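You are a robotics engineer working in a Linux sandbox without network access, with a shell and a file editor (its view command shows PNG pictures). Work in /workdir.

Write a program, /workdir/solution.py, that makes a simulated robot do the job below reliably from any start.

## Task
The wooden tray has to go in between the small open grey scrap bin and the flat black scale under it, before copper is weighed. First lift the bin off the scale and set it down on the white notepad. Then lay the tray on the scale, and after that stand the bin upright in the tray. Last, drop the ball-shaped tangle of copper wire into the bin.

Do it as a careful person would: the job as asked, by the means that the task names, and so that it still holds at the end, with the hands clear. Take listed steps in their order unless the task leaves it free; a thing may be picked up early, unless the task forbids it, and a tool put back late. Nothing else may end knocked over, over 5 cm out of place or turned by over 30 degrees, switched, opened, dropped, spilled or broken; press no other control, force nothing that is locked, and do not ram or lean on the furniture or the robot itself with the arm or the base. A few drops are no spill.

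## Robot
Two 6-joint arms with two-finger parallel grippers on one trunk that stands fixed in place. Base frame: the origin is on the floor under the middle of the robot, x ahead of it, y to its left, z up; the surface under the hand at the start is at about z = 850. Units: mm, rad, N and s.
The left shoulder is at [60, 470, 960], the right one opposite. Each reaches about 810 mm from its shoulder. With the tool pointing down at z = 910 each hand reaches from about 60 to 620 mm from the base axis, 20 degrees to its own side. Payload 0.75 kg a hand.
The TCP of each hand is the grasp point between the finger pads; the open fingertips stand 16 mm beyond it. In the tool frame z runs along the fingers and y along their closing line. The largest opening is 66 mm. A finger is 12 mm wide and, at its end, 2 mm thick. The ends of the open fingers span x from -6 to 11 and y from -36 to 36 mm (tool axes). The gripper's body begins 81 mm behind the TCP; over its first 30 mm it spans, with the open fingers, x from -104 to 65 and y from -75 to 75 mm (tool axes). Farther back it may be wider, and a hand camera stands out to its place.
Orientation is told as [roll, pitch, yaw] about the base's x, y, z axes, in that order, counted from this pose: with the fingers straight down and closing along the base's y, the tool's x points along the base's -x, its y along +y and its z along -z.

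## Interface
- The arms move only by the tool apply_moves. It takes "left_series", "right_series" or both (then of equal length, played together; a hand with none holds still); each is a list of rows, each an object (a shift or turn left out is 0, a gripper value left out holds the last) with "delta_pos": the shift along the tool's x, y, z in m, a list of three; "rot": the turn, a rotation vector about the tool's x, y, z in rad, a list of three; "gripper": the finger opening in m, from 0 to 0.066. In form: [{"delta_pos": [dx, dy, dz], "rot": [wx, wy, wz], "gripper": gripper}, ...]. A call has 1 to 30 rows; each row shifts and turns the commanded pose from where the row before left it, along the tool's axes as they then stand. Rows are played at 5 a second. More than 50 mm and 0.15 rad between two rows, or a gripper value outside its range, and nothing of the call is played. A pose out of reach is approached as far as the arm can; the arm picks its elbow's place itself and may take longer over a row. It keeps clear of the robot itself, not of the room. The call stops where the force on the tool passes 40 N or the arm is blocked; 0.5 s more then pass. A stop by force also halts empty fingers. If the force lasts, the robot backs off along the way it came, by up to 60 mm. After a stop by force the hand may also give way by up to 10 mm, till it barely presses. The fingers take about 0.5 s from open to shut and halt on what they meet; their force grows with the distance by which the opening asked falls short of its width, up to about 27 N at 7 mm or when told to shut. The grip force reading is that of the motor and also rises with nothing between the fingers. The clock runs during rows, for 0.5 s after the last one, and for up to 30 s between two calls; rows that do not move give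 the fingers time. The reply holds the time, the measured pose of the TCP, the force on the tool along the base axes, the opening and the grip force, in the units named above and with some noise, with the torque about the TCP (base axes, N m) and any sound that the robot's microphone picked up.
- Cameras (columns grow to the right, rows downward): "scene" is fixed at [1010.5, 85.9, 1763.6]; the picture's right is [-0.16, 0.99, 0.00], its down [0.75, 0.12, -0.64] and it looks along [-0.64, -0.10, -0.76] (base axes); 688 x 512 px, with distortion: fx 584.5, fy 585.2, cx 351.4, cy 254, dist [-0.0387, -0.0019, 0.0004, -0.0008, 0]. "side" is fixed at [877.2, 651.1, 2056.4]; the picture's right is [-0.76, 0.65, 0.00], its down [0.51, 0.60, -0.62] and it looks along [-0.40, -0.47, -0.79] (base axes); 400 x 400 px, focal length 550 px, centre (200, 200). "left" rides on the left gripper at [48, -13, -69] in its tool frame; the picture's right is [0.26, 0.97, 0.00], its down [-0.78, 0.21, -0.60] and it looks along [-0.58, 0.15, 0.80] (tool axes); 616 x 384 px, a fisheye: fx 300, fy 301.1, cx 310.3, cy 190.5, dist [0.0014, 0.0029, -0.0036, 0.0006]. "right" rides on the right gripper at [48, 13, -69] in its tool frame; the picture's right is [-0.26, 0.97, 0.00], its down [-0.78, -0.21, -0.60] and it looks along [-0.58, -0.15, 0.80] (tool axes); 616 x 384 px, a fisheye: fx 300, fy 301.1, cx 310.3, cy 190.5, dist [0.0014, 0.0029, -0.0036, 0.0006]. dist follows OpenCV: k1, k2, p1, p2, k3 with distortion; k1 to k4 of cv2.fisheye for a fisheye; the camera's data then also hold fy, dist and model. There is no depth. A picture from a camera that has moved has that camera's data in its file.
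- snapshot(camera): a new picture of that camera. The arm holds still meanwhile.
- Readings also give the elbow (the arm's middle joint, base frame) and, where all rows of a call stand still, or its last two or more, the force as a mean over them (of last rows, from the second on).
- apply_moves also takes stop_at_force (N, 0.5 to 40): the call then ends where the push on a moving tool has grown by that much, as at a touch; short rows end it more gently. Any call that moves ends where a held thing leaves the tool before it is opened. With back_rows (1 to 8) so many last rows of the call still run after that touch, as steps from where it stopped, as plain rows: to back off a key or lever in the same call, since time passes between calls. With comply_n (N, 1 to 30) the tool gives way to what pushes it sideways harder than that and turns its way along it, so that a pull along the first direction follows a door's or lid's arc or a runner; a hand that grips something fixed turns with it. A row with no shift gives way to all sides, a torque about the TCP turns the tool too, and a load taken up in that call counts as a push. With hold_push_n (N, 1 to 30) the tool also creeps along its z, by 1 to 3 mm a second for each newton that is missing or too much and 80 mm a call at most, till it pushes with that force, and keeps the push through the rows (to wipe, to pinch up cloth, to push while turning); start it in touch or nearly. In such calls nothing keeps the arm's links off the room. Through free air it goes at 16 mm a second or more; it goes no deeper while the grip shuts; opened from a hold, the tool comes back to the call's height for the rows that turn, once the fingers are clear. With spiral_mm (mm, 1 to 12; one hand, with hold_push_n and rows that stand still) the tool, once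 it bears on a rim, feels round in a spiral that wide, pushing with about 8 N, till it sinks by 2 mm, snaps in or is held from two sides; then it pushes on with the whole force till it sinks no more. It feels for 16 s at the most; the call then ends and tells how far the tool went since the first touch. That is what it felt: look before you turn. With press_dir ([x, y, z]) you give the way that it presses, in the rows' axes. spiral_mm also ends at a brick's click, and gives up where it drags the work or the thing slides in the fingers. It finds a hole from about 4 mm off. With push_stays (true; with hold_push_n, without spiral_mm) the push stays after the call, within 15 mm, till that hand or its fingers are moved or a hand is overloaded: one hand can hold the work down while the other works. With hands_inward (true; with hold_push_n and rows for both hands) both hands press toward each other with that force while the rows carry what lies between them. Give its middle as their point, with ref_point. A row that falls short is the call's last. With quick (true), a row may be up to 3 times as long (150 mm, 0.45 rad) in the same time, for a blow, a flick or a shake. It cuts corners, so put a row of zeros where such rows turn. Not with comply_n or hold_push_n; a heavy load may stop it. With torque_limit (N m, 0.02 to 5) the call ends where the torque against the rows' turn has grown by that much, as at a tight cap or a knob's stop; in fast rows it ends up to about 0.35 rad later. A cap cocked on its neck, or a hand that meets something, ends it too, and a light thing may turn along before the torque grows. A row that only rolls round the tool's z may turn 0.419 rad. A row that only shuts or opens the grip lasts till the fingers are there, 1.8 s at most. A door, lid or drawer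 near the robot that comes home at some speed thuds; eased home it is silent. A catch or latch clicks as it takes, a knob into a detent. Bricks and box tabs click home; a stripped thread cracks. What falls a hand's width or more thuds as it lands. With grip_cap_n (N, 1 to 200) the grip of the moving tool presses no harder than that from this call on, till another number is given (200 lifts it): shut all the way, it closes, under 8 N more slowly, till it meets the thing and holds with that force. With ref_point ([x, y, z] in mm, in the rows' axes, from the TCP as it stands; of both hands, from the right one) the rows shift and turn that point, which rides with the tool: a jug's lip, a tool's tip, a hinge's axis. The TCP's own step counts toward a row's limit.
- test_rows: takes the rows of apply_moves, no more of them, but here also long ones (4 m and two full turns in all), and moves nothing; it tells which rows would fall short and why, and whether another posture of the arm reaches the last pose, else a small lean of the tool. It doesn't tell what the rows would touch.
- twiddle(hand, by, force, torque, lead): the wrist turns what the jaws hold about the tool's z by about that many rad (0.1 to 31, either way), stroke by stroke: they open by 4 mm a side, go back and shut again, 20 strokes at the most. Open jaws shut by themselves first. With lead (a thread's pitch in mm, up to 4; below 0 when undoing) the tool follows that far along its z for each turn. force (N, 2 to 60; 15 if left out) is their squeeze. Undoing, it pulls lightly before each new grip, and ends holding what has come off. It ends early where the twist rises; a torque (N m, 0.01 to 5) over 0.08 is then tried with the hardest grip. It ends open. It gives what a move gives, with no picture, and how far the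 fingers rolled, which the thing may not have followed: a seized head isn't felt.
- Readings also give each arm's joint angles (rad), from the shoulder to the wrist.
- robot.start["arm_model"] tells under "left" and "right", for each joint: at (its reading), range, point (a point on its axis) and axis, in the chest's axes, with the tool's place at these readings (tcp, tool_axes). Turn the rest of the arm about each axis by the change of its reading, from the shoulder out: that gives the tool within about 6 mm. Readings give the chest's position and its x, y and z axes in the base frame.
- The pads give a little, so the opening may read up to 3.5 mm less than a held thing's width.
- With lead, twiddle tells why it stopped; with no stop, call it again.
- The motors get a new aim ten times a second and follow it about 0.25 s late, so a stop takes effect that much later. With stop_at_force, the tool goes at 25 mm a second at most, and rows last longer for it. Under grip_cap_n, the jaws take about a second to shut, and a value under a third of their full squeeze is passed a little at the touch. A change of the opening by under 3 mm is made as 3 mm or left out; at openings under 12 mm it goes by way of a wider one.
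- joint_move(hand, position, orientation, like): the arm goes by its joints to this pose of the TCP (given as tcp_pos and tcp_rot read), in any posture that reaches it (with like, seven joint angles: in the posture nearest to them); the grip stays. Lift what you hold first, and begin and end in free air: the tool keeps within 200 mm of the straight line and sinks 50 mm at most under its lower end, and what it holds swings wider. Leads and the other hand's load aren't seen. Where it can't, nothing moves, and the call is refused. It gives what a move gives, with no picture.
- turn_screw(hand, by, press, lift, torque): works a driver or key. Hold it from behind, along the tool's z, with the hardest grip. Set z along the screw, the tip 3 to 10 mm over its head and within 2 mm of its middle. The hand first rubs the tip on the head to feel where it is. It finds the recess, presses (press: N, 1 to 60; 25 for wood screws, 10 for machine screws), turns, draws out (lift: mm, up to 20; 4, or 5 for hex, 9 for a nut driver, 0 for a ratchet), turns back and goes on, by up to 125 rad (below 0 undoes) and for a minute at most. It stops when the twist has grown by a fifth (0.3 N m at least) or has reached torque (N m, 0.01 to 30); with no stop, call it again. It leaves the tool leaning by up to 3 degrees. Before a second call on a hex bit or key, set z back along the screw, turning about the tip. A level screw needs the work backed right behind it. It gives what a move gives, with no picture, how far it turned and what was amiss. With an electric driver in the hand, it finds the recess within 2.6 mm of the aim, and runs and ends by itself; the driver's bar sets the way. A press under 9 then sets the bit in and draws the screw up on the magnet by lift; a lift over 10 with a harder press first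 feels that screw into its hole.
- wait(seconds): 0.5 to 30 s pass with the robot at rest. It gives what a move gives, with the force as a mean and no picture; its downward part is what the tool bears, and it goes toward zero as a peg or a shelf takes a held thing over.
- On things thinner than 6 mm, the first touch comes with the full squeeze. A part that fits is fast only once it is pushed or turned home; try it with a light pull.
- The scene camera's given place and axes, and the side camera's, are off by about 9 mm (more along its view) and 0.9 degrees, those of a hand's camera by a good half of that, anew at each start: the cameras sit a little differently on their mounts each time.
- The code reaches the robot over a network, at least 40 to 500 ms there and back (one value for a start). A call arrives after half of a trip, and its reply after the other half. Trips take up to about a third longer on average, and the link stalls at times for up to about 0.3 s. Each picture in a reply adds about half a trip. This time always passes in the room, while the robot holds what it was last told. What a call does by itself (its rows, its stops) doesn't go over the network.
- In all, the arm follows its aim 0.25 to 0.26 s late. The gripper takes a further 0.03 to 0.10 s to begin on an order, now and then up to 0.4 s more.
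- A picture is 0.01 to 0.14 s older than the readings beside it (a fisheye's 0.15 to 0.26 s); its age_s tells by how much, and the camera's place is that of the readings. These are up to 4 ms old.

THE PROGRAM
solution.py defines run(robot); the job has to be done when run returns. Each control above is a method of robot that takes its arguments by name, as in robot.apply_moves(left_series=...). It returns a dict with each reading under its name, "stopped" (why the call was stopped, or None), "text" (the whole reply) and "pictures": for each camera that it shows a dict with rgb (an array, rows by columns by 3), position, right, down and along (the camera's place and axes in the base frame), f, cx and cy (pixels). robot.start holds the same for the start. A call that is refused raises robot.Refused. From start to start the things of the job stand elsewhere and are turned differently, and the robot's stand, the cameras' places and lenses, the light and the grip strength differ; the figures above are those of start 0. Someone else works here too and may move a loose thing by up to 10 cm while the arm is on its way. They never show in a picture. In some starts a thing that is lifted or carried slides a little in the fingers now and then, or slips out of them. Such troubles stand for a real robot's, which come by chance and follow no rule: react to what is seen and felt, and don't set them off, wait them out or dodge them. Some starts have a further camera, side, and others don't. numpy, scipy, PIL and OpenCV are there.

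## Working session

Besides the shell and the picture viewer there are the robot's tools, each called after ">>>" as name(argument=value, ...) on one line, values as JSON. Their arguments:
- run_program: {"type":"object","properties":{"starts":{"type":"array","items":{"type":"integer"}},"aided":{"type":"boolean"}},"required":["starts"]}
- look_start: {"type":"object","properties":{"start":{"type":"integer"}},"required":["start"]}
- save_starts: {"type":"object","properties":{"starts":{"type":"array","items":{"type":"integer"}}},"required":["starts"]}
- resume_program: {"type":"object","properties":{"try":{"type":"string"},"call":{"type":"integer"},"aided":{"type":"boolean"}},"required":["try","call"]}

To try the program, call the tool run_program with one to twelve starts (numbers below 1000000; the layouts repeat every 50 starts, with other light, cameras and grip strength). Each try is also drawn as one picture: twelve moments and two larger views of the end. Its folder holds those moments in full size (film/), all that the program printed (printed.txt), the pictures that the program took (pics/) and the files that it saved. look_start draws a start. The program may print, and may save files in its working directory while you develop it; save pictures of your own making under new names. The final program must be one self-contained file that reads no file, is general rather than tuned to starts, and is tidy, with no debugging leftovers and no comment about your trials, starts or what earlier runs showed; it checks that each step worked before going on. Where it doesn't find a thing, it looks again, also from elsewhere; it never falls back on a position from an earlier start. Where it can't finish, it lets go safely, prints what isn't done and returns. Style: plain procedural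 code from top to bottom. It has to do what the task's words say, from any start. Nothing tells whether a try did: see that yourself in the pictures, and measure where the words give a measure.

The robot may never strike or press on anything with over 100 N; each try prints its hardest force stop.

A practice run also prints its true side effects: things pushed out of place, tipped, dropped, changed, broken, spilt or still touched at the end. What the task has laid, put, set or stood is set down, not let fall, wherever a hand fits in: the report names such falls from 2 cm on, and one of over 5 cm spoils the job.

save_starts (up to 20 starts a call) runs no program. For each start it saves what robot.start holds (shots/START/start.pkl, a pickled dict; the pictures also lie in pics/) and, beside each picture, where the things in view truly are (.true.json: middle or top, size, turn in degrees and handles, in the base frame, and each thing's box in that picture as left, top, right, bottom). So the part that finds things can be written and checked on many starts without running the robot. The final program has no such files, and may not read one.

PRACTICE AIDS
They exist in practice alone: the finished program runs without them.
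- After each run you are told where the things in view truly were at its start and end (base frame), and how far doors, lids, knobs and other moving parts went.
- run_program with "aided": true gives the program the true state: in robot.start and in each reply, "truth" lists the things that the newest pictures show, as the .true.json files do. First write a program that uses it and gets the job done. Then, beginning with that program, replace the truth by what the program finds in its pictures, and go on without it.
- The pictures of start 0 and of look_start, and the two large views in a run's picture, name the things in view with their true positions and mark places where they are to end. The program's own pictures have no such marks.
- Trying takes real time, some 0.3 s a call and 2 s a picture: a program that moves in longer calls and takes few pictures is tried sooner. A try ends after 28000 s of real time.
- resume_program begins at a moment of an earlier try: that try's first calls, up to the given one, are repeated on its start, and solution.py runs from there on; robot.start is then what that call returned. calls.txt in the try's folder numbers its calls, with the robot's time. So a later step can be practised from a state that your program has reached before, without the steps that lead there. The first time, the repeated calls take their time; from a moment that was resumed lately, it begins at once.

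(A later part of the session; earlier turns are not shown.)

>>> run_program(starts=[110,160,113,131,164,187], aided=true)

```text
start 110: the program ran to its end; ended at 442 s after 326 calls; force stops 0; side effects: none; picture: runs/041_start110/film.png
truly, at the start (base frame, mm): parts bin middle [460.0, 40.0, 931.0], turned 90.0 degrees; notepad middle [341.0, -243.0, 854.0], turned -157.0 degrees; wooden tray middle [383.0, 373.0, 865.0], turned 74.0 degrees; kitchen scale pan top [458.0, 40.0, 868.0], turned -90.0 degrees; wooden tray top [383.0, 373.0, 858.0], turned 73.0 degrees; tangled copper wad middle [604.0, 176.0, 886.0], turned 83.0 degrees; parts bin top [460.0, 40.0, 873.0], turned 90.0 degrees; kitchen scale middle [440.0, 40.0, 859.0], turned -90.0 degrees; steel rule middle [624.0, -464.0, 851.0], turned 122.0 degrees
truly, at the end (base frame, mm): parts bin middle [468.0, 12.0, 938.0], turned 1.0 degrees; notepad middle [341.0, -243.0, 854.0], turned -157.0 degrees; wooden tray middle [470.0, 13.0, 883.0], turned 90.0 degrees; kitchen scale pan top [458.0, 40.0, 868.0], turned -90.0 degrees; wooden tray top [470.0, 13.0, 876.0], turned 90.0 degrees; tangled copper wad middle [435.0, 45.0, 921.0], turned -2.0 degrees; parts bin top [468.0, 12.0, 880.0], turned 1.0 degrees; kitchen scale tare button middle [354.0, -15.0, 869.0], slid to -0.0 (shut 0.0, open 2.0); kitchen scale middle [440.0, 40.0, 859.0], turned -90.0 degrees; copper wire hank middle [622.0, 340.0, 858.0], turned 42.0 degrees; varnish tin lid middle [600.0, -210.0, 857.0], turned 90.0 degrees
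truly, parts that move: kitchen scale tare button slides from 0 (shut) to 2 (open) mm: 1.1 at the start, -0 to 1.3 on the way, -0 at the end; small red pliers handle turns from 0 (shut) to 32 (open) degrees: 0 at the start, 0 to 0 on the way, 0 at the end
Trouble: the left arm stopped in row 5 (left hand): the held thing left the tool; the commanded pose is now the measured one
The job is done.

start 160: the program ran to its end; ended at 385 s after 274 calls; force stops 0; side effects: none; picture: runs/041_start160/film.png
truly, at the start (base frame, mm): parts bin middle [460.0, 40.0, 931.0], turned 90.0 degrees; notepad middle [341.0, -243.0, 854.0], turned -157.0 degrees; wooden tray middle [383.0, 373.0, 865.0], turned 74.0 degrees; kitchen scale pan top [458.0, 40.0, 868.0], turned -90.0 degrees; wooden tray top [383.0, 373.0, 858.0], turned 73.0 degrees; tangled copper wad middle [604.0, 176.0, 886.0], turned 83.0 degrees; parts bin top [460.0, 40.0, 873.0], turned 90.0 degrees; kitchen scale middle [440.0, 40.0, 859.0], turned -90.0 degrees; steel rule middle [624.0, -464.0, 851.0], turned 122.0 degrees
truly, at the end (base frame, mm): parts bin middle [471.0, 12.0, 938.0], turned 0.0 degrees; notepad middle [341.0, -243.0, 854.0], turned -157.0 degrees; wooden tray middle [471.0, 12.0, 883.0], turned 90.0 degrees; kitchen scale pan top [458.0, 40.0, 868.0], turned -90.0 degrees; wooden tray top [471.0, 12.0, 876.0], turned 90.0 degrees; tangled copper wad middle [474.0, 71.0, 916.0], turned 139.0 degrees; parts bin top [471.0, 12.0, 880.0], turned 0.0 degrees; kitchen scale tare button middle [354.0, -15.0, 869.0], slid to -0.0 (shut 0.0, open 2.0); kitchen scale middle [440.0, 40.0, 859.0], turned -90.0 degrees; varnish tin lid middle [600.0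, -210.0, 857.0], turned 90.0 degrees; copper wire hank middle [622.0, 340.0, 858.0], turned 42.0 degrees
truly, parts that move: kitchen scale tare button slides from 0 (shut) to 2 (open) mm: 1.1 at the start, -0 to 1.1 on the way, -0 at the end; small red pliers handle turns from 0 (shut) to 32 (open) degrees: 0 at the start, 0 to 0 on the way, 0 at the end
The job is done.

start 113: the program ran to its end; ended at 470 s after 313 calls; force stops 0; side effects: none; picture: runs/041_start113/film.png
truly, at the start (base frame, mm): parts bin middle [460.0, -10.0, 931.0], turned 90.0 degrees; notepad middle [381.0, -249.0, 854.0], turned -172.0 degrees; wooden tray middle [400.0, 323.0, 865.0], turned 98.0 degrees; kitchen scale pan top [458.0, -10.0, 868.0], turned -90.0 degrees; wooden tray top [400.0, 323.0, 858.0], turned 98.0 degrees; tangled copper wad middle [628.0, 108.0, 886.0], turned 5.0 degrees; parts bin top [460.0, -10.0, 873.0], turned 90.0 degrees; kitchen scale middle [440.0, -10.0, 859.0], turned -90.0 degrees; steel rule middle [624.0, -514.0, 851.0], turned 122.0 degrees
truly, at the end (base frame, mm): parts bin middle [468.0, -11.0, 938.0], turned 180.0 degrees; notepad middle [381.0, -249.0, 854.0], turned -172.0 degrees; wooden tray middle [467.0, -8.0, 883.0], turned 90.0 degrees; kitchen scale pan top [458.0, -10.0, 868.0], turned -90.0 degrees; tangled copper wad middle [445.0, 37.0, 910.0], turned 74.0 degrees; kitchen scale tare button middle [354.0, -65.0, 869.0], slid to -0.0 (shut 0.0, open 2.0); varnish tin lid middle [600.0, -260.0, 857.0], turned 90.0 degrees; copper wire hank middle [622.0, 290.0, 858.0], turned 42.0 degrees; kitchen scale middle [440.0, -10.0, 859.0], turned -90.0 degrees; green scrap carton middle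 [674.0, 354.0, 915.0], turned 51.0 degrees
truly, parts that move: kitchen scale tare button slides from 0 (shut) to 2 (open) mm: -0 at the start, -0 to -0 on the way, -0 at the end; small red pliers handle turns from 0 (shut) to 32 (open) degrees: 0 at the start, 0 to 0 on the way, 0 at the end
The job is done.

start 131: the program ran to its end; ended at 373 s after 302 calls; force stops 0; side effects: none; picture: runs/041_start131/film.png
truly, at the start (base frame, mm): parts bin middle [460.0, -10.0, 931.0], turned 90.0 degrees; notepad middle [369.0, -279.0, 854.0], turned -36.0 degrees; wooden tray middle [373.0, 249.0, 865.0], turned -111.0 degrees; kitchen scale pan top [458.0, -10.0, 868.0], turned -90.0 degrees; wooden tray top [373.0, 249.0, 858.0], turned -111.0 degrees; tangled copper wad middle [597.0, 139.0, 886.0], turned 176.0 degrees; parts bin top [460.0, -10.0, 873.0], turned 90.0 degrees; kitchen scale middle [440.0, -10.0, 859.0], turned -90.0 degrees
truly, at the end (base frame, mm): parts bin middle [469.0, -24.0, 938.0], turned -180.0 degrees; notepad middle [369.0, -279.0, 854.0], turned -36.0 degrees; wooden tray middle [470.0, -22.0, 883.0], turned -90.0 degrees; tangled copper wad middle [491.0, -21.0, 916.0], turned -160.0 degrees; kitchen scale tare button middle [354.0, -65.0, 869.0], slid to -0.0 (shut 0.0, open 2.0); varnish tin lid middle [600.0, -260.0, 857.0], turned 90.0 degrees; copper wire hank middle [622.0, 290.0, 858.0], turned 42.0 degrees; kitchen scale middle [440.0, -10.0, 859.0], turned -90.0 degrees; green scrap carton middle [674.0, 354.0, 915.0], turned 51.0 degrees
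truly, parts that move: kitchen scale tare button slides from 0 (shut) to 2 (open) mm: -0 at the start, -0 to -0 on the way, -0 at the end; small red pliers handle turns from 0 (shut) to 32 (open) degrees: 0 at the start, 0 to 0 on the way, 0 at the end
The job is done.

start 164: the program ran to its end; ended at 378 s after 308 calls; force stops 0; side effects: none; picture: runs/041_start164/film.png
truly, at the start (base frame, mm): parts bin middle [460.0, -60.0, 931.0], turned 90.0 degrees; notepad middle [365.0, -306.0, 854.0], turned 114.0 degrees; wooden tray middle [367.0, 246.0, 865.0], turned 73.0 degrees; kitchen scale pan top [458.0, -60.0, 868.0], turned -90.0 degrees; wooden tray top [367.0, 246.0, 858.0], turned 73.0 degrees; tangled copper wad middle [629.0, 76.0, 886.0], turned 102.0 degrees; parts bin top [460.0, -60.0, 873.0], turned 90.0 degrees; kitchen scale middle [440.0, -60.0, 859.0], turned -90.0 degrees
truly, at the end (base frame, mm): parts bin middle [468.0, -67.0, 938.0], turned 180.0 degrees; notepad middle [365.0, -306.0, 854.0], turned 114.0 degrees; wooden tray middle [466.0, -67.0, 883.0], turned 90.0 degrees; tangled copper wad middle [472.0, -35.0, 916.0], turned 31.0 degrees; kitchen scale tare button middle [354.0, -115.0, 869.0], slid to -0.0 (shut 0.0, open 2.0); kitchen scale middle [440.0, -60.0, 859.0], turned -90.0 degrees; varnish tin lid middle [600.0, -310.0, 857.0], turned 90.0 degrees; copper wire hank middle [629.0, 243.0, 858.0], turned 44.0 degrees; green scrap carton middle [680.0, 308.0, 915.0], turned 53.0 degrees
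truly, parts that move: kitchen scale tare button slides from 0 (shut) to 2 (open) mm: -0 at the start, -0 to -0 on the way, -0 at the end; small red pliers handle turns from 0 (shut) to 32 (open) degrees: 0 at the start, 0 to 0 on the way, 0 at the end
The job is done.

start 187: the program ran to its end; ended at 471 s after 360 calls; force stops 4, the hardest at 40 N; side effects: none; picture: runs/041_start187/film.png
truly, at the start (base frame, mm): parts bin middle [510.0, -60.0, 931.0], turned 90.0 degrees; notepad middle [434.0, -301.0, 854.0], turned -7.0 degrees; wooden tray middle [449.0, 236.0, 865.0], turned -85.0 degrees; kitchen scale pan top [508.0, -60.0, 868.0], turned -90.0 degrees; wooden tray top [449.0, 236.0, 858.0], turned -85.0 degrees; tangled copper wad middle [653.0, 86.0, 886.0], turned 174.0 degrees; parts bin top [510.0, -60.0, 873.0], turned 90.0 degrees; kitchen scale middle [490.0, -60.0, 859.0], turned -90.0 degrees
truly, at the end (base frame, mm): parts bin middle [517.0, -78.0, 938.0], turned 179.0 degrees; notepad middle [434.0, -301.0, 854.0], turned -7.0 degrees; wooden tray middle [519.0, -76.0, 883.0], turned -91.0 degrees; tangled copper wad middle [489.0, -13.0, 916.0], turned -147.0 degrees; kitchen scale tare button middle [404.0, -115.0, 869.0], slid to -0.0 (shut 0.0, open 2.0); kitchen scale middle [490.0, -60.0, 859.0], turned -90.0 degrees
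truly, parts that move: kitchen scale tare button slides from 0 (shut) to 2 (open) mm: -0 at the start, -0 to -0 on the way, -0 at the end; small red pliers handle turns from 0 (shut) to 32 (open) degrees: 0 at the start, 0 to 0 on the way, 0 at the end
Trouble: the left arm stopped in row 3 (left hand): the force on the tool passed its limit at 40 N (the readings are from after the stop); the commanded pose is now the measured one
Trouble: the left arm stopped in row 3 (left hand): the force on the tool passed its limit at 40 N (the readings are from after the stop); the commanded pose is now the measured one
Trouble: the left arm stopped in row 2 (left hand): the force on the tool passed its limit at 40 N (the readings are from after the stop); the commanded pose is now the measured one
Trouble: the left arm stopped in row 3 (left hand): the force on the tool passed its limit at 40 N (the readings are from after the stop); the commanded pose is now the measured one
The job is done.
```

```bash
cd /workdir; ls; ls dev; ls runs | tail -30; wc -l dev/see.py dev/act.py dev/job.py
```

```text
dev
pics
runs
shots
solution.py
start0
__pycache__
a.jpg
act.py
act_v1.py
act_v3.py
act_v4.py
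b.jpg
build.py
built.py
cache
cal.pkl
cams.pkl
carton.py
col.py
common.py
dbg.py
dims.py
dims2.py
fing.py
fing2.py
hand.pkl
hand.py
held.pkl
herr.pkl
inject.py
jf.py
jf2.py
jf3.py
jf4.py
job.py
job_v1.py
job_v2.py
job_v3.py
job_v4.py
lay.py
m0.jpg
m1.jpg
m2.jpg
m3.jpg
main_stub.py
mono_stub.py
mot.py
mounts.pkl
mounts2.pkl
see.py
see_v3.py
see_v4.py
show.py
stub.py
sumlog.py
t1.py
t10.py
t11.py
t12.py
t13.py
t14.py
t15.py
t16.py
t17.py
t18.py
t19.py
t2.py
t20.py
t21.py
t22.py
t23.py
t24.py
t25.py
t26.py
t27.py
t28.py
t29.py
t3.py
t30.pkl
t30.py
t31.py
t32.pkl
t32.py
t33.py
t34.py
t35.py
t4.py
t5.py
t6.py
t7.py
t8.py
t9.py
tst.py
tw.py
v1.py
vis0.py
wadx.py
wplan.py
037_start107
037_start108
037_start109
037_start113
037_start116
037_start117
037_start120
037_start125
037_start137
038_start104
038_start116
039_start103
039_start104
039_start105
039_start106
039_start110
039_start111
039_start112
039_start114
039_start118
039_start122
039_start131
039_start132
040_start110
041_start110
041_start113
041_start131
041_start160
041_start164
041_start187
  399 dev/see.py
  346 dev/act.py
  569 dev/job.py
 1314 total
```

```bash
cd /workdir; grep -n "passed its limit" -B15 runs/041_start187/dbg.txt | cut -c1-260 | head -150
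```

```text
223-  #172 t231.3 l n5 [329.1 -16.8 913.1] [  1.2 -31.  -91.3] cmd [  0.5 -34.7   1.5] miss [-0.8 -0.2 -0.3] p-2.4 g9.9/27 F[-13  17  -5]
224-> see_held tray
225-  snap 176 scene side left
226-< see_held [-0.5 92.6 27.9]  | tray [433.6  -7.8 905. ] y88.8 t0.4 (e [ 0.2  0.1 -0.9] -0 T0)
227-> set_down tray [527.  -69.7 868. ] 22 4
228-> hover tray [527.  -69.7 890. ] 4
229-  #177 t235.1 l n5 [357.4 -39.9 913.5] [  1.1 -31.2 -91.8] cmd [ 31.1 -20.7  -0.2] miss [-2.9 -1.8  0.6] p-2.7 g9.9/26 F[-16  20  -6]
230-  #178 t236.8 l n5 [392.9 -59.9 911.6] [  1.6 -30.8 -91.2] cmd [ 34.4 -18.7  -0.9] miss [ 1.1 -1.3 -1. ] p-3.1 g9.9/26 F[-19  23  -7]
231-  #179 t238.4 l n5 [423.5 -80.3 913.1] [  1.5 -30.7 -91.2] cmd [ 30.5 -19.2   0.5] miss [ 0.  -1.1  0.7] p-2.1 g9.9/26 F[-24  30  -8]
232-> see_held tray
233-  snap 183 scene side left
234-< see_held [ 0.8 92.4 27.5]  | tray [525.7 -72.6 904.7] y88.6 t0.5 (e [-0.3  0.3 -0.2] -0 T1)
235-> lower left [434.7 -67.1 895.5]
236-  #184 t242.7 l n5 [422.5 -77.5 892.9] [  0.7 -30.2 -90. ] cmd [1.8 1.8 5.1] miss [-1.9  0.2 -7.4] p-11.8 g9.9/26 F[ 20 -25  -4]
237-  #185 t244.1 l n3 [422.1 -76.4 889.9] [  1.  -30.6 -90.4] cmd [ 1.2  0.4 -5.3] miss [-2.1  1.3  1. ] p-1.7 g9.6/26 F[-21  26  -5]
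238:! lower Trouble('the left arm stopped in row 3 (left hand): the force on the tool passed its limit at 40 N (the readings are from after the stop); the commanded pose is now the measured one')
239:! set_down Trouble('the left arm stopped in row 3 (left hand): the force on the tool passed its limit at 40 N (the readings are from after the stop); the commanded pose is now the measured one')
240:! tray_to_scale Trouble('the left arm stopped in row 3 (left hand): the force on the tool passed its limit at 40 N (the readings are from after the stop); the commanded pose is now the measured one')
241-> travel right [ 290. -310. 1130.]
242-> tray_to_scale
243-> take_by_rim tray .
244-  #186 t245.7 l n4 [423.1 -78.  907.7] [  1.3 -30.4 -90.6] cmd [ 1.5 -4.8 49.2] miss [ 0.5  2.1 -4.2] p-11.9 g9.9/26 F[ -2   3 -11]
245-  #187 t246.7 l n2 [423.7 -80.4 914.8] [  1.8 -31.  -90.9] cmd [-0.2 -2.   4.2] miss [ 0.8 -0.4  2.9] p-10.8 g9.9/26 F[ -6   9 -12]
246-> see_held tray
247-  snap 191 scene side left
248-< see_held [ 0.9 92.6 27.3]  | tray [526.3 -73.  909.4] y88.9 t0.3 (e [ 0.2 -0.  -0.6] 0 T0)
249-> hover tray [476.3 -71.  890. ] 12
250-  #192 t250.4 l n4 [417.7 -77.6 903.9] [  0.7 -30.1 -90.2] cmd [-26.9   3.4  -8.1] miss [ 19.3   2.2 -10. ] p-4.3 g9.9/26 F[-13  16  -6]
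251:! hover Trouble('the left arm stopped in row 3 (left hand): the force on the tool passed its limit at 40 N (the readings are from after the stop); the commanded pose is now the measured one')
252:! tray_to_scale Trouble('the left arm stopped in row 3 (left hand): the force on the tool passed its limit at 40 N (the readings are from after the stop); the commanded pose is now the measured one')
253-> travel right [ 290. -310. 1130.]
254-> tray_to_scale
255-> take_by_rim tray .
256-  #193 t251.8 l n2 [417.7 -75.9 900.5] [  0.2 -29.8 -89.2] cmd [-1.1  1.  22.4] miss [  0.5   1.3 -11.2] p-2.1 g9.9/26 F[-8 10 -2]
257:! tray_to_scale Trouble('the left arm stopped in row 2 (left hand): the force on the tool passed its limit at 40 N (the readings are from after the stop); the commanded pose is now the measured one')
258-> travel right [ 290. -310. 1130.]
259-> tray_to_scale
260-> take_by_rim tray .
261-  #194 t253.1 l n3 [415.1 -72.6 897.8] [ -0.5 -29.2 -88.3] cmd [-0.4  0.1 34.9] miss [ -1.9   2.8 -14. ] p-2.1 g9.9/26 F[-22  29  -6]
262:! tray_to_scale Trouble('the left arm stopped in row 3 (left hand): the force on the tool passed its limit at 40 N (the readings are from after the stop); the commanded pose is now the measured one')
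```

```bash
cd /workdir; cat dev/act.py
```

```text
from see import *


class Trouble(Exception):
    """A step did not work; the text says what was noticed."""


# ---------------------------------------------------------------- arms
# The job is a dict: the robot and its last reply, and for each hand
# how the hand lies off its readings (error) and how its camera sits (mount); then the poses of the
# things and fixed cameras, and the hand's pose in the frame of each thing that is held (grips).

DOWN = np.diag([-1.0, 1.0, -1.0])
WRIST = np.array([0.0, 0.0, -200.0])  # in the tool's frame
SOFTNESS = np.array([0.0073, 0.0042])  # of shoulder and elbow, rad per N m
SINKING = np.array([-1.8, -1.7])  # their friction on the way down, N m
JOINT_OFFSETS = np.array([0.7, 0.5, 0, 0.5, 2.3, 1.5, 2.3]) * DEG  # by how much their readings are usually off
HAND_FOR = {"bin": "right", "tray": "left", "wad": "left"}
WEIGHTS = {"bin": 2.2, "tray": 2.4, "wad": 1.0}  # N, as the joints feel them


def reading(job, hand):
    return pose(Rotation.from_euler("xyz", job["reply"][hand + "_tcp_rot"]).as_matrix() @ DOWN, job["reply"][hand + "_tcp_pos"])


def corrected(job, hand, told):
    error = job["error"][hand]
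    return pose(error[:3, :3] @ told[:3, :3], told[:3, 3] + error[:3, 3])


def as_told(job, hand, true):
    error = job["error"][hand]
    return pose(error[:3, :3].T @ true[:3, :3], true[:3, 3] - error[:3, 3])


def hand_pose(job, hand):
    return corrected(job, hand, reading(job, hand))


def error_sources(job, hand):
    """How a usual offset of each joint, and of the table as it is seen, shifts and turns the hand in its present posture."""
    start, tcp = job["robot"].start, reading(job, hand)[:3, 3]
    arm, link, columns = start["arm_model"][hand], pose(np.transpose(start["chest axes"]), start["chest position"]), []
    for at, point, axis, angle in zip(arm["at"], np.array(arm["point"]), np.array(arm["axis"]), job["reply"][hand + "_joint angles"]):
        way = link[:3, :3] @ axis
        columns.append(np.append(np.cross(way, tcp - placed(link, point)), way))
        link = link @ twisted(np.eye(4), np.append([0, 0, 0], (angle - at) * axis), point)
    return np.hstack([np.transpose(columns) * JOINT_OFFSETS, np.diag(spreads(6, 2, 0, 0.5))])


def predict_error(job, hand):
    """Carry the error that was seen last over to the present posture, by the offsets that explain all sightings best."""
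    if job["sightings"][hand]:
        sources, errors = (np.array(part) for part in zip(*job["sightings"][hand]))
        noise = spreads(2, 2, 0.7, 0.7)
        rows = np.vstack(sources / noise[:, None])
        offsets = np.linalg.solve(rows.T @ rows + np.eye(rows.shape[1]), rows.T @ (errors / noise).ravel())
        error = errors[-1] + (error_sources(job, hand) - sources[-1]) @ offsets
        job["error"][hand] = pose(turn(error[3:]), error[:3])


def tool(place, yaw=0.0, lean=0.0):
    """Fingers down, facing the way of yaw and leaning so that the tips reach that way."""
    return pose(turn(yaw * UP) @ turn([0, -lean, 0]) @ DOWN, place)


def heading(frame):
    """The way that a tool faces."""
    return np.arctan2(-frame[0, 1], frame[1, 1])


def apart(one, other):
    """Distance and angle between two poses."""
    return norm(one[:3, 3] - other[:3, 3]), norm(angles(one[:3, :3].T @ other[:3, :3]))


def nearer_end(frame, other):
    """The frame, or the frame turned end for end, whichever points more as the other does."""
    return frame if frame[:3, 0] @ other[:3, 0] > 0 else frame @ level([0, 0, 0], np.pi)


def between(start, end, share):
    spin = turn(share * angles(end[:3, :3] @ start[:3, :3].T))
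    return pose(spin @ start[:3, :3], start[:3, 3] + share * (end[:3, 3] - start[:3, 3]))


def strain(job, hand, goal):
    """How much a pose asks of the arm's length or of its wrist: 0 in easy reach, about 100 at the limit."""
    goal = as_told(job, hand, goal)
    wrist = goal[:3, 3] - 200 * goal[:3, 2] - job["shoulder"][hand]
    length, out = norm(wrist), norm(wrist[:2])
    rise = np.arctan2(wrist[2], out) - np.arccos(np.clip((length ** 2 - 3636) / (600 * length), -1, 1))
    forearm = np.append(wrist[:2] / out * np.cos(rise), np.sin(rise))
    bend = np.arccos(forearm @ goal[:3, 2])
    twist = abs(wrap(heading(goal) - np.arctan2(wrist[1], wrist[0])))
    stoop = rise - np.arctan2(goal[2, 2], goal[:2, 2] @ wrist[:2] / out)
    return max(0, 0.5 * (length - 530), 3 * (length - 572), 500 * (bend - 2.0), 150 * (twist - 2.1), 100 * (0.2 - stoop))


def send(job, hand, rows):
    job["reply"] = job["robot"].apply_moves(**{hand + "_series": rows})
    predict_error(job, hand)
    if job["reply"]["stopped"]:
        raise Trouble("the %s arm %s" % (hand, job["reply"]["stopped"]))


def play(job, hand, way):
    """Shift the command as from the first of these poses through the others."""
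    rows = [inv(before) @ after for before, after in zip(way, way[1:])]
    send(job, hand, [{"delta_pos": (row[:3, 3] / 1000).tolist(), "rot": angles(row).tolist()} for row in rows])


def joints(job, hand):
    """The common axis of shoulder and elbow, their places, their levers on the hand (m) and the torques that they feel (N m)."""
    now, pivots = reading(job, hand), np.array([job["shoulder"][hand], job["reply"][hand + "_elbow"]])
    arms = placed(now, WRIST) - pivots
    axis = np.cross(UP, arms[0]) / norm(arms[0, :2])
    return axis, pivots, norm((now[:3, 3] - pivots)[:, :2], axis=1) / 1000, np.cross(axis, arms) @ job["reply"][hand + "_force"] / 1000


def pressure(job, hand):
    """With how many N a sinking hand presses on what is under it."""
    _, _, levers, torques = joints(job, hand)
    return (SINKING[0] - torques[0]) / levers[0]


def step(job, hand, goal, speed=20):
    """One straight move toward the goal. It begins by taking up the play that friction leaves in shoulder and elbow."""
    now, goal = reading(job, hand), as_told(job, hand, goal)
    distance, angle = apart(now, goal)
    count = int(min(29, 1 + max(distance, 250 * angle) // speed))
    way = [between(now, goal, i / count) for i in range(count + 1)]
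    axis, pivots, levers, torques = joints(job, hand)
    turns = np.linalg.lstsq(np.cross(axis, placed(now, WRIST) - pivots).T, placed(goal - now, WRIST), rcond=None)[0]
    load = sum(WEIGHTS[name] for name in job["grips"] if HAND_FOR[name] == hand)
    limits = load * levers + np.where(turns > 0, SINKING, [1.3 + 3.8 * levers[0], 2.1])
    spare = SOFTNESS * (np.sign(turns) * (torques - limits) - 0.4)
    for pivot, extra in zip(pivots[::-1], (np.sign(turns) * np.clip(spare, 0, np.minimum(12 * np.abs(turns), [0.045, 0.02])))[::-1]):
        way = [twisted(frame, np.append([0, 0, 0], extra * axis), pivot) for frame in way]
    play(job, hand, [now] + way)


def move(job, hand, goal, within=5.0, stride=60, speed=15):
    """Go straight to the goal in strides, then make up for the lag till the hand is within so many mm."""
    start = hand_pose(job, hand)
    distance, angle = apart(start, goal)
    count = int(1 + max(distance, 180 * angle) // stride)
    for i in range(1, count):
        step(job, hand, between(start, goal, i / count), speed)
    spare = 40 + distance / count
    for _ in range(8):
        distance, angle = apart(hand_pose(job, hand), goal)
        if max(distance, 130 * angle) < within or spare < 0:
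            break
        step(job, hand, goal, speed)
        spare -= distance
    if apart(hand_pose(job, hand), goal)[0] > within + 25:
        raise Trouble("the %s hand does not get to its place" % hand)


def travel(job, hand, goal, height=TABLE + 125):
    """Go to the goal through free air, at this height or higher."""
    now = hand_pose(job, hand)
    if apart(now, goal)[0] > 40:
        for way in (now, goal):
            move(job, hand, pose(way, [*way[:2, 3], max(height, way[2, 3])]), 15, 120, 30)
    move(job, hand, goal, 8)


def parking(hand):
    """Where a hand's camera overlooks its half of the table and the hand hides nothing."""
    return tool([290, 310 if hand == "left" else -310, TABLE + 280], 0, 8 * DEG)


def lower(job, hand, goal, least=-14, most=3.5):
    """Sink toward the goal till something bears most N, or to least mm over it. Returns the height over it."""
    height, lag = (hand_pose(job, hand) - goal)[2, 3], 0
    while height > least + 2 and lag < 30:
        drop = np.clip(height - 4, 4, 12)
        step(job, hand, shifted(goal, (height - drop) * UP), 4)
        before, height = height, (hand_pose(job, hand) - goal)[2, 3]
        lag = lag + drop - (before - height) if before - height < drop / 2 else 0
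        if pressure(job, hand) > (most if lag else most + 6):
            break
    relief = 1000 * SOFTNESS[0] * pressure(job, hand) * joints(job, hand)[2][0] ** 2
    if relief > 2:
        play(job, hand, [reading(job, hand), shifted(reading(job, hand), min(relief, 20) * UP)])
    return height


def fingers(job, hand, opening):
    """Open or shut the fingers. Returns the opening that they reach."""
    send(job, hand, [{"gripper": min(opening, 66) / 1000}, {}, {}, {}])
    return job["reply"][hand + "_grip_width"]


# ---------------------------------------------------------------- looking

HEIGHTS = {"bin": TABLE + 18, "tray": TABLE, "pad": TABLE, "wad": TABLE}
NEAR = spreads(6, 4, 1.3, 1.3)  # how far a calibrated hand may lie from where it is expected


def along_sight(camera, frame, height):
    """The level pose at this height that the camera sees in the same direction as the frame."""
    ray = (frame - camera)[:3, 3]
    return level(camera[:3, 3] + ray * (height - camera[2, 3]) / ray[2], yaw_of(frame))


def finger_balls(job, hand):
    half = job["reply"][hand + "_grip_width"] / 2
    balls = np.array([[x, side * (half + y), z, radius] for side in (1, -1) for x, y, z, radius in
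                      ((3, 3, 11, 8), (2, 6, 0, 11), (0, 11, -13, 15), (0, 16, -28, 19), (0, 22, -45, 24))])
    return np.column_stack([placed(hand_pose(job, hand), balls[:, :3]), balls[:, 3]])


def arm_balls(job, hand):
    body = placed(hand_pose(job, hand), [[0, 0, -200], [0, 0, -150], [0, 45, -95], [0, -45, -95], [-65, 0, -105], [25, 0, -100]])
    elbow = job["reply"][hand + "_elbow"]
    middles = np.vstack([body, np.linspace(body[0], elbow, 7), np.linspace(elbow, job["shoulder"][hand], 7)])
    return np.vstack([finger_balls(job, hand), np.column_stack([middles, np.full(len(middles), 46)])])


def snap(job, *cameras):
    job["reply"] = job["robot"].wait(seconds=0.5)
    return [make_view(name, job["robot"].snapshot(camera=name)["pictures"][name],
                      finger_balls(job, name) if name in HANDS else np.vstack([arm_balls(job, hand) for hand in HANDS]))
            for name in cameras]


def calibrate_fixed(job):
    """Find the things, and from their known sizes and the level table how the fixed cameras really sit."""
    views = snap(job, *job["fixed"])
    poses = dict({view["name"]: view["told"] for view in views}, lie=LIES[0])
    names = list(HEIGHTS)
    for attempt in range(5):
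        eye = poses["scene"][:3, 3]
        for name, height in HEIGHTS.items():
            frame, _ = find(views[:1], poses, name, height, 3 if attempt else 10)
            if frame is not None:
                poses[name] = along_sight(poses["scene"], frame, height)
        seen = [name for name in names if name in poses]
        free = {name: (poses[name][:3, 3], spreads(25, 0, 0, 2)) for name in seen}
        poses, match = fit(views[:1], poses, seen, dict(free, scene=(eye, spreads(7, 7, 0.6, 0.6))), 9, 1)
        if attempt and all(evidence(part) > 0.25 * len(part) for part in match.values()):
            break
    if len(seen) < 2:
        raise Trouble("the things of the job are not in sight")
    if len(views) > 1:
        poses, _ = fit(views[1:], poses, seen, {"side": (poses["side"][:3, 3], spreads(15, 10, 1, 1))}, 28, 200)
        free.update({name: (poses[name][:3, 3], spreads(7, 7, 0.6, 0.6)) for name in job["fixed"]})
        poses, _ = fit(views, poses, seen, free, 6, 1)
    job["poses"] = poses


def calibrate_mount(job, view):
    """Find how a hand's camera sits from the open fingers in its picture. Returns whether they were found."""
    hand = view["name"]
    told = job["told mount"][hand]
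    poses, match = fit([dict(view, balls=np.zeros((0, 4)))], {hand: told, "fingers": np.eye(4)}, ["fingers"],
                       {hand: (told[:3, 3], spreads(5, 5, 0.35, 0.35))}, 40, 200)
    job["mount"][hand] = poses[hand]
    return evidence(match["fingers"]) > 0.45 * len(SHAPES["fingers"]["points"])


def fit_hand(job, view, poses, widths=(1,)):
    """The hand's pose by its readings, its true pose by the things in its picture, and the evidence for that.

    The search goes in rounds, each so many times as wide as usual.
    """
    hand, mount = view["name"], job["mount"][view["name"]]
    told = view["told"] @ inv(job["told mount"][hand])
    true, names = corrected(job, hand, told), [name for name in poses if name in SHAPES]
    for width in widths:
        free = {hand: (true[:3, 3], width * NEAR)}
        fitted, match = fit([view], dict(poses, **{hand: true @ mount}), names, free, int(36 + 8 * width), int(200 * width))
        true = fitted[hand] @ inv(mount)
    return told, true, sum(max(0, evidence(part)) for part in match.values())


def locate_hand(job, view):
    """Note how the hand lies off its readings. Returns whether its picture showed enough for that.

    Once the hand has been sighted, the wider of two searches counts only if it matches clearly better.
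    """
    hand = view["name"]
    searches, margin, least = (([1], [2.5, 1]), 6, 3) if job["sightings"][hand] else (([2.5, 1], [4, 2, 1]), 0, 12)
    usual, wider = (fit_hand(job, view, job["poses"], widths) for widths in searches)
    told, true, score = wider if wider[2] > usual[2] + margin else usual
    if score < least:
        return False
    error = np.append((true - told)[:3, 3], angles(true[:3, :3] @ told[:3, :3].T))
    job["sightings"][hand].append((error_sources(job, hand), error))
    predict_error(job, hand)
    return True


def calibrate_hand(job, hand):
    fingers(job, hand, 66)
    for shift in ([0, 0, 0], [40, 0, -30], [-40, 0, -60]):
        move(job, hand, shifted(hand_pose(job, hand), shift))
        view, = snap(job, hand)
        if calibrate_mount(job, view) and locate_hand(job, view):
            return
    raise Trouble("the %s hand's camera does not show its fingers and the things" % hand)


def support(job, name, frame):
    """The height of the top that lies under the middle of a thing."""
    poses = job["poses"]
    if "scale" not in poses:
        return HEIGHTS[name]
    for other, top in (("tray", 8), ("scale", 18), ("pad", 8)):
        if name in HAND_FOR and other != name and other not in job["grips"]:
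            if (np.abs(placed(inv(poses[other]), frame[:3, 3])[:2]) < SIZES[other][:2]).all():
                return poses[other][2, 3] + top
    return TABLE


def update(job, views, name):
    """Search for a thing in these views and note its pose: flat on what is under it, unless the pictures speak against that.

    Returns whether it was seen.
    """
    poses = job["poses"]
    before = poses.get(name)
    frame, score = find(views, poses, name, support(job, name, before), 15 if name in ("bin", "tray") else 0)
    if frame is None:
        return False
    flat = along_sight(poses[views[0]["name"]], frame, support(job, name, frame))
    fitted, match = fit(views, dict(poses, **{name: flat}), [name], {name: (flat[:3, 3], spreads(6, 0, 0, 3))}, 10, 20)
    if evidence(match[name]) > 0.8 * score - 2 or tilt_of(frame) < 3 * DEG and abs((frame - flat)[2, 3]) < 12:
        frame = fitted[name]
    poses[name] = frame if before is None else nearer_end(frame, before)
    return True


def see_lie(job, views, close=None):
    """Tell whether the wad lies upright, on its side or on its end, with the help of a close view from the hand if there is one."""
    scores = []
    for lie in LIES:
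        poses = dict(job["poses"], lie=lie)
        poses["wad"], score = find(views, poses, "wad", support(job, "wad", poses["wad"]))
        if close is not None:
            score += 0 if poses["wad"] is None else 2 * fit_hand(job, close, poses)[2]
        scores.append(score + (lie is job["poses"]["lie"]))
    job["poses"]["lie"] = LIES[np.argmax(scores)]
```

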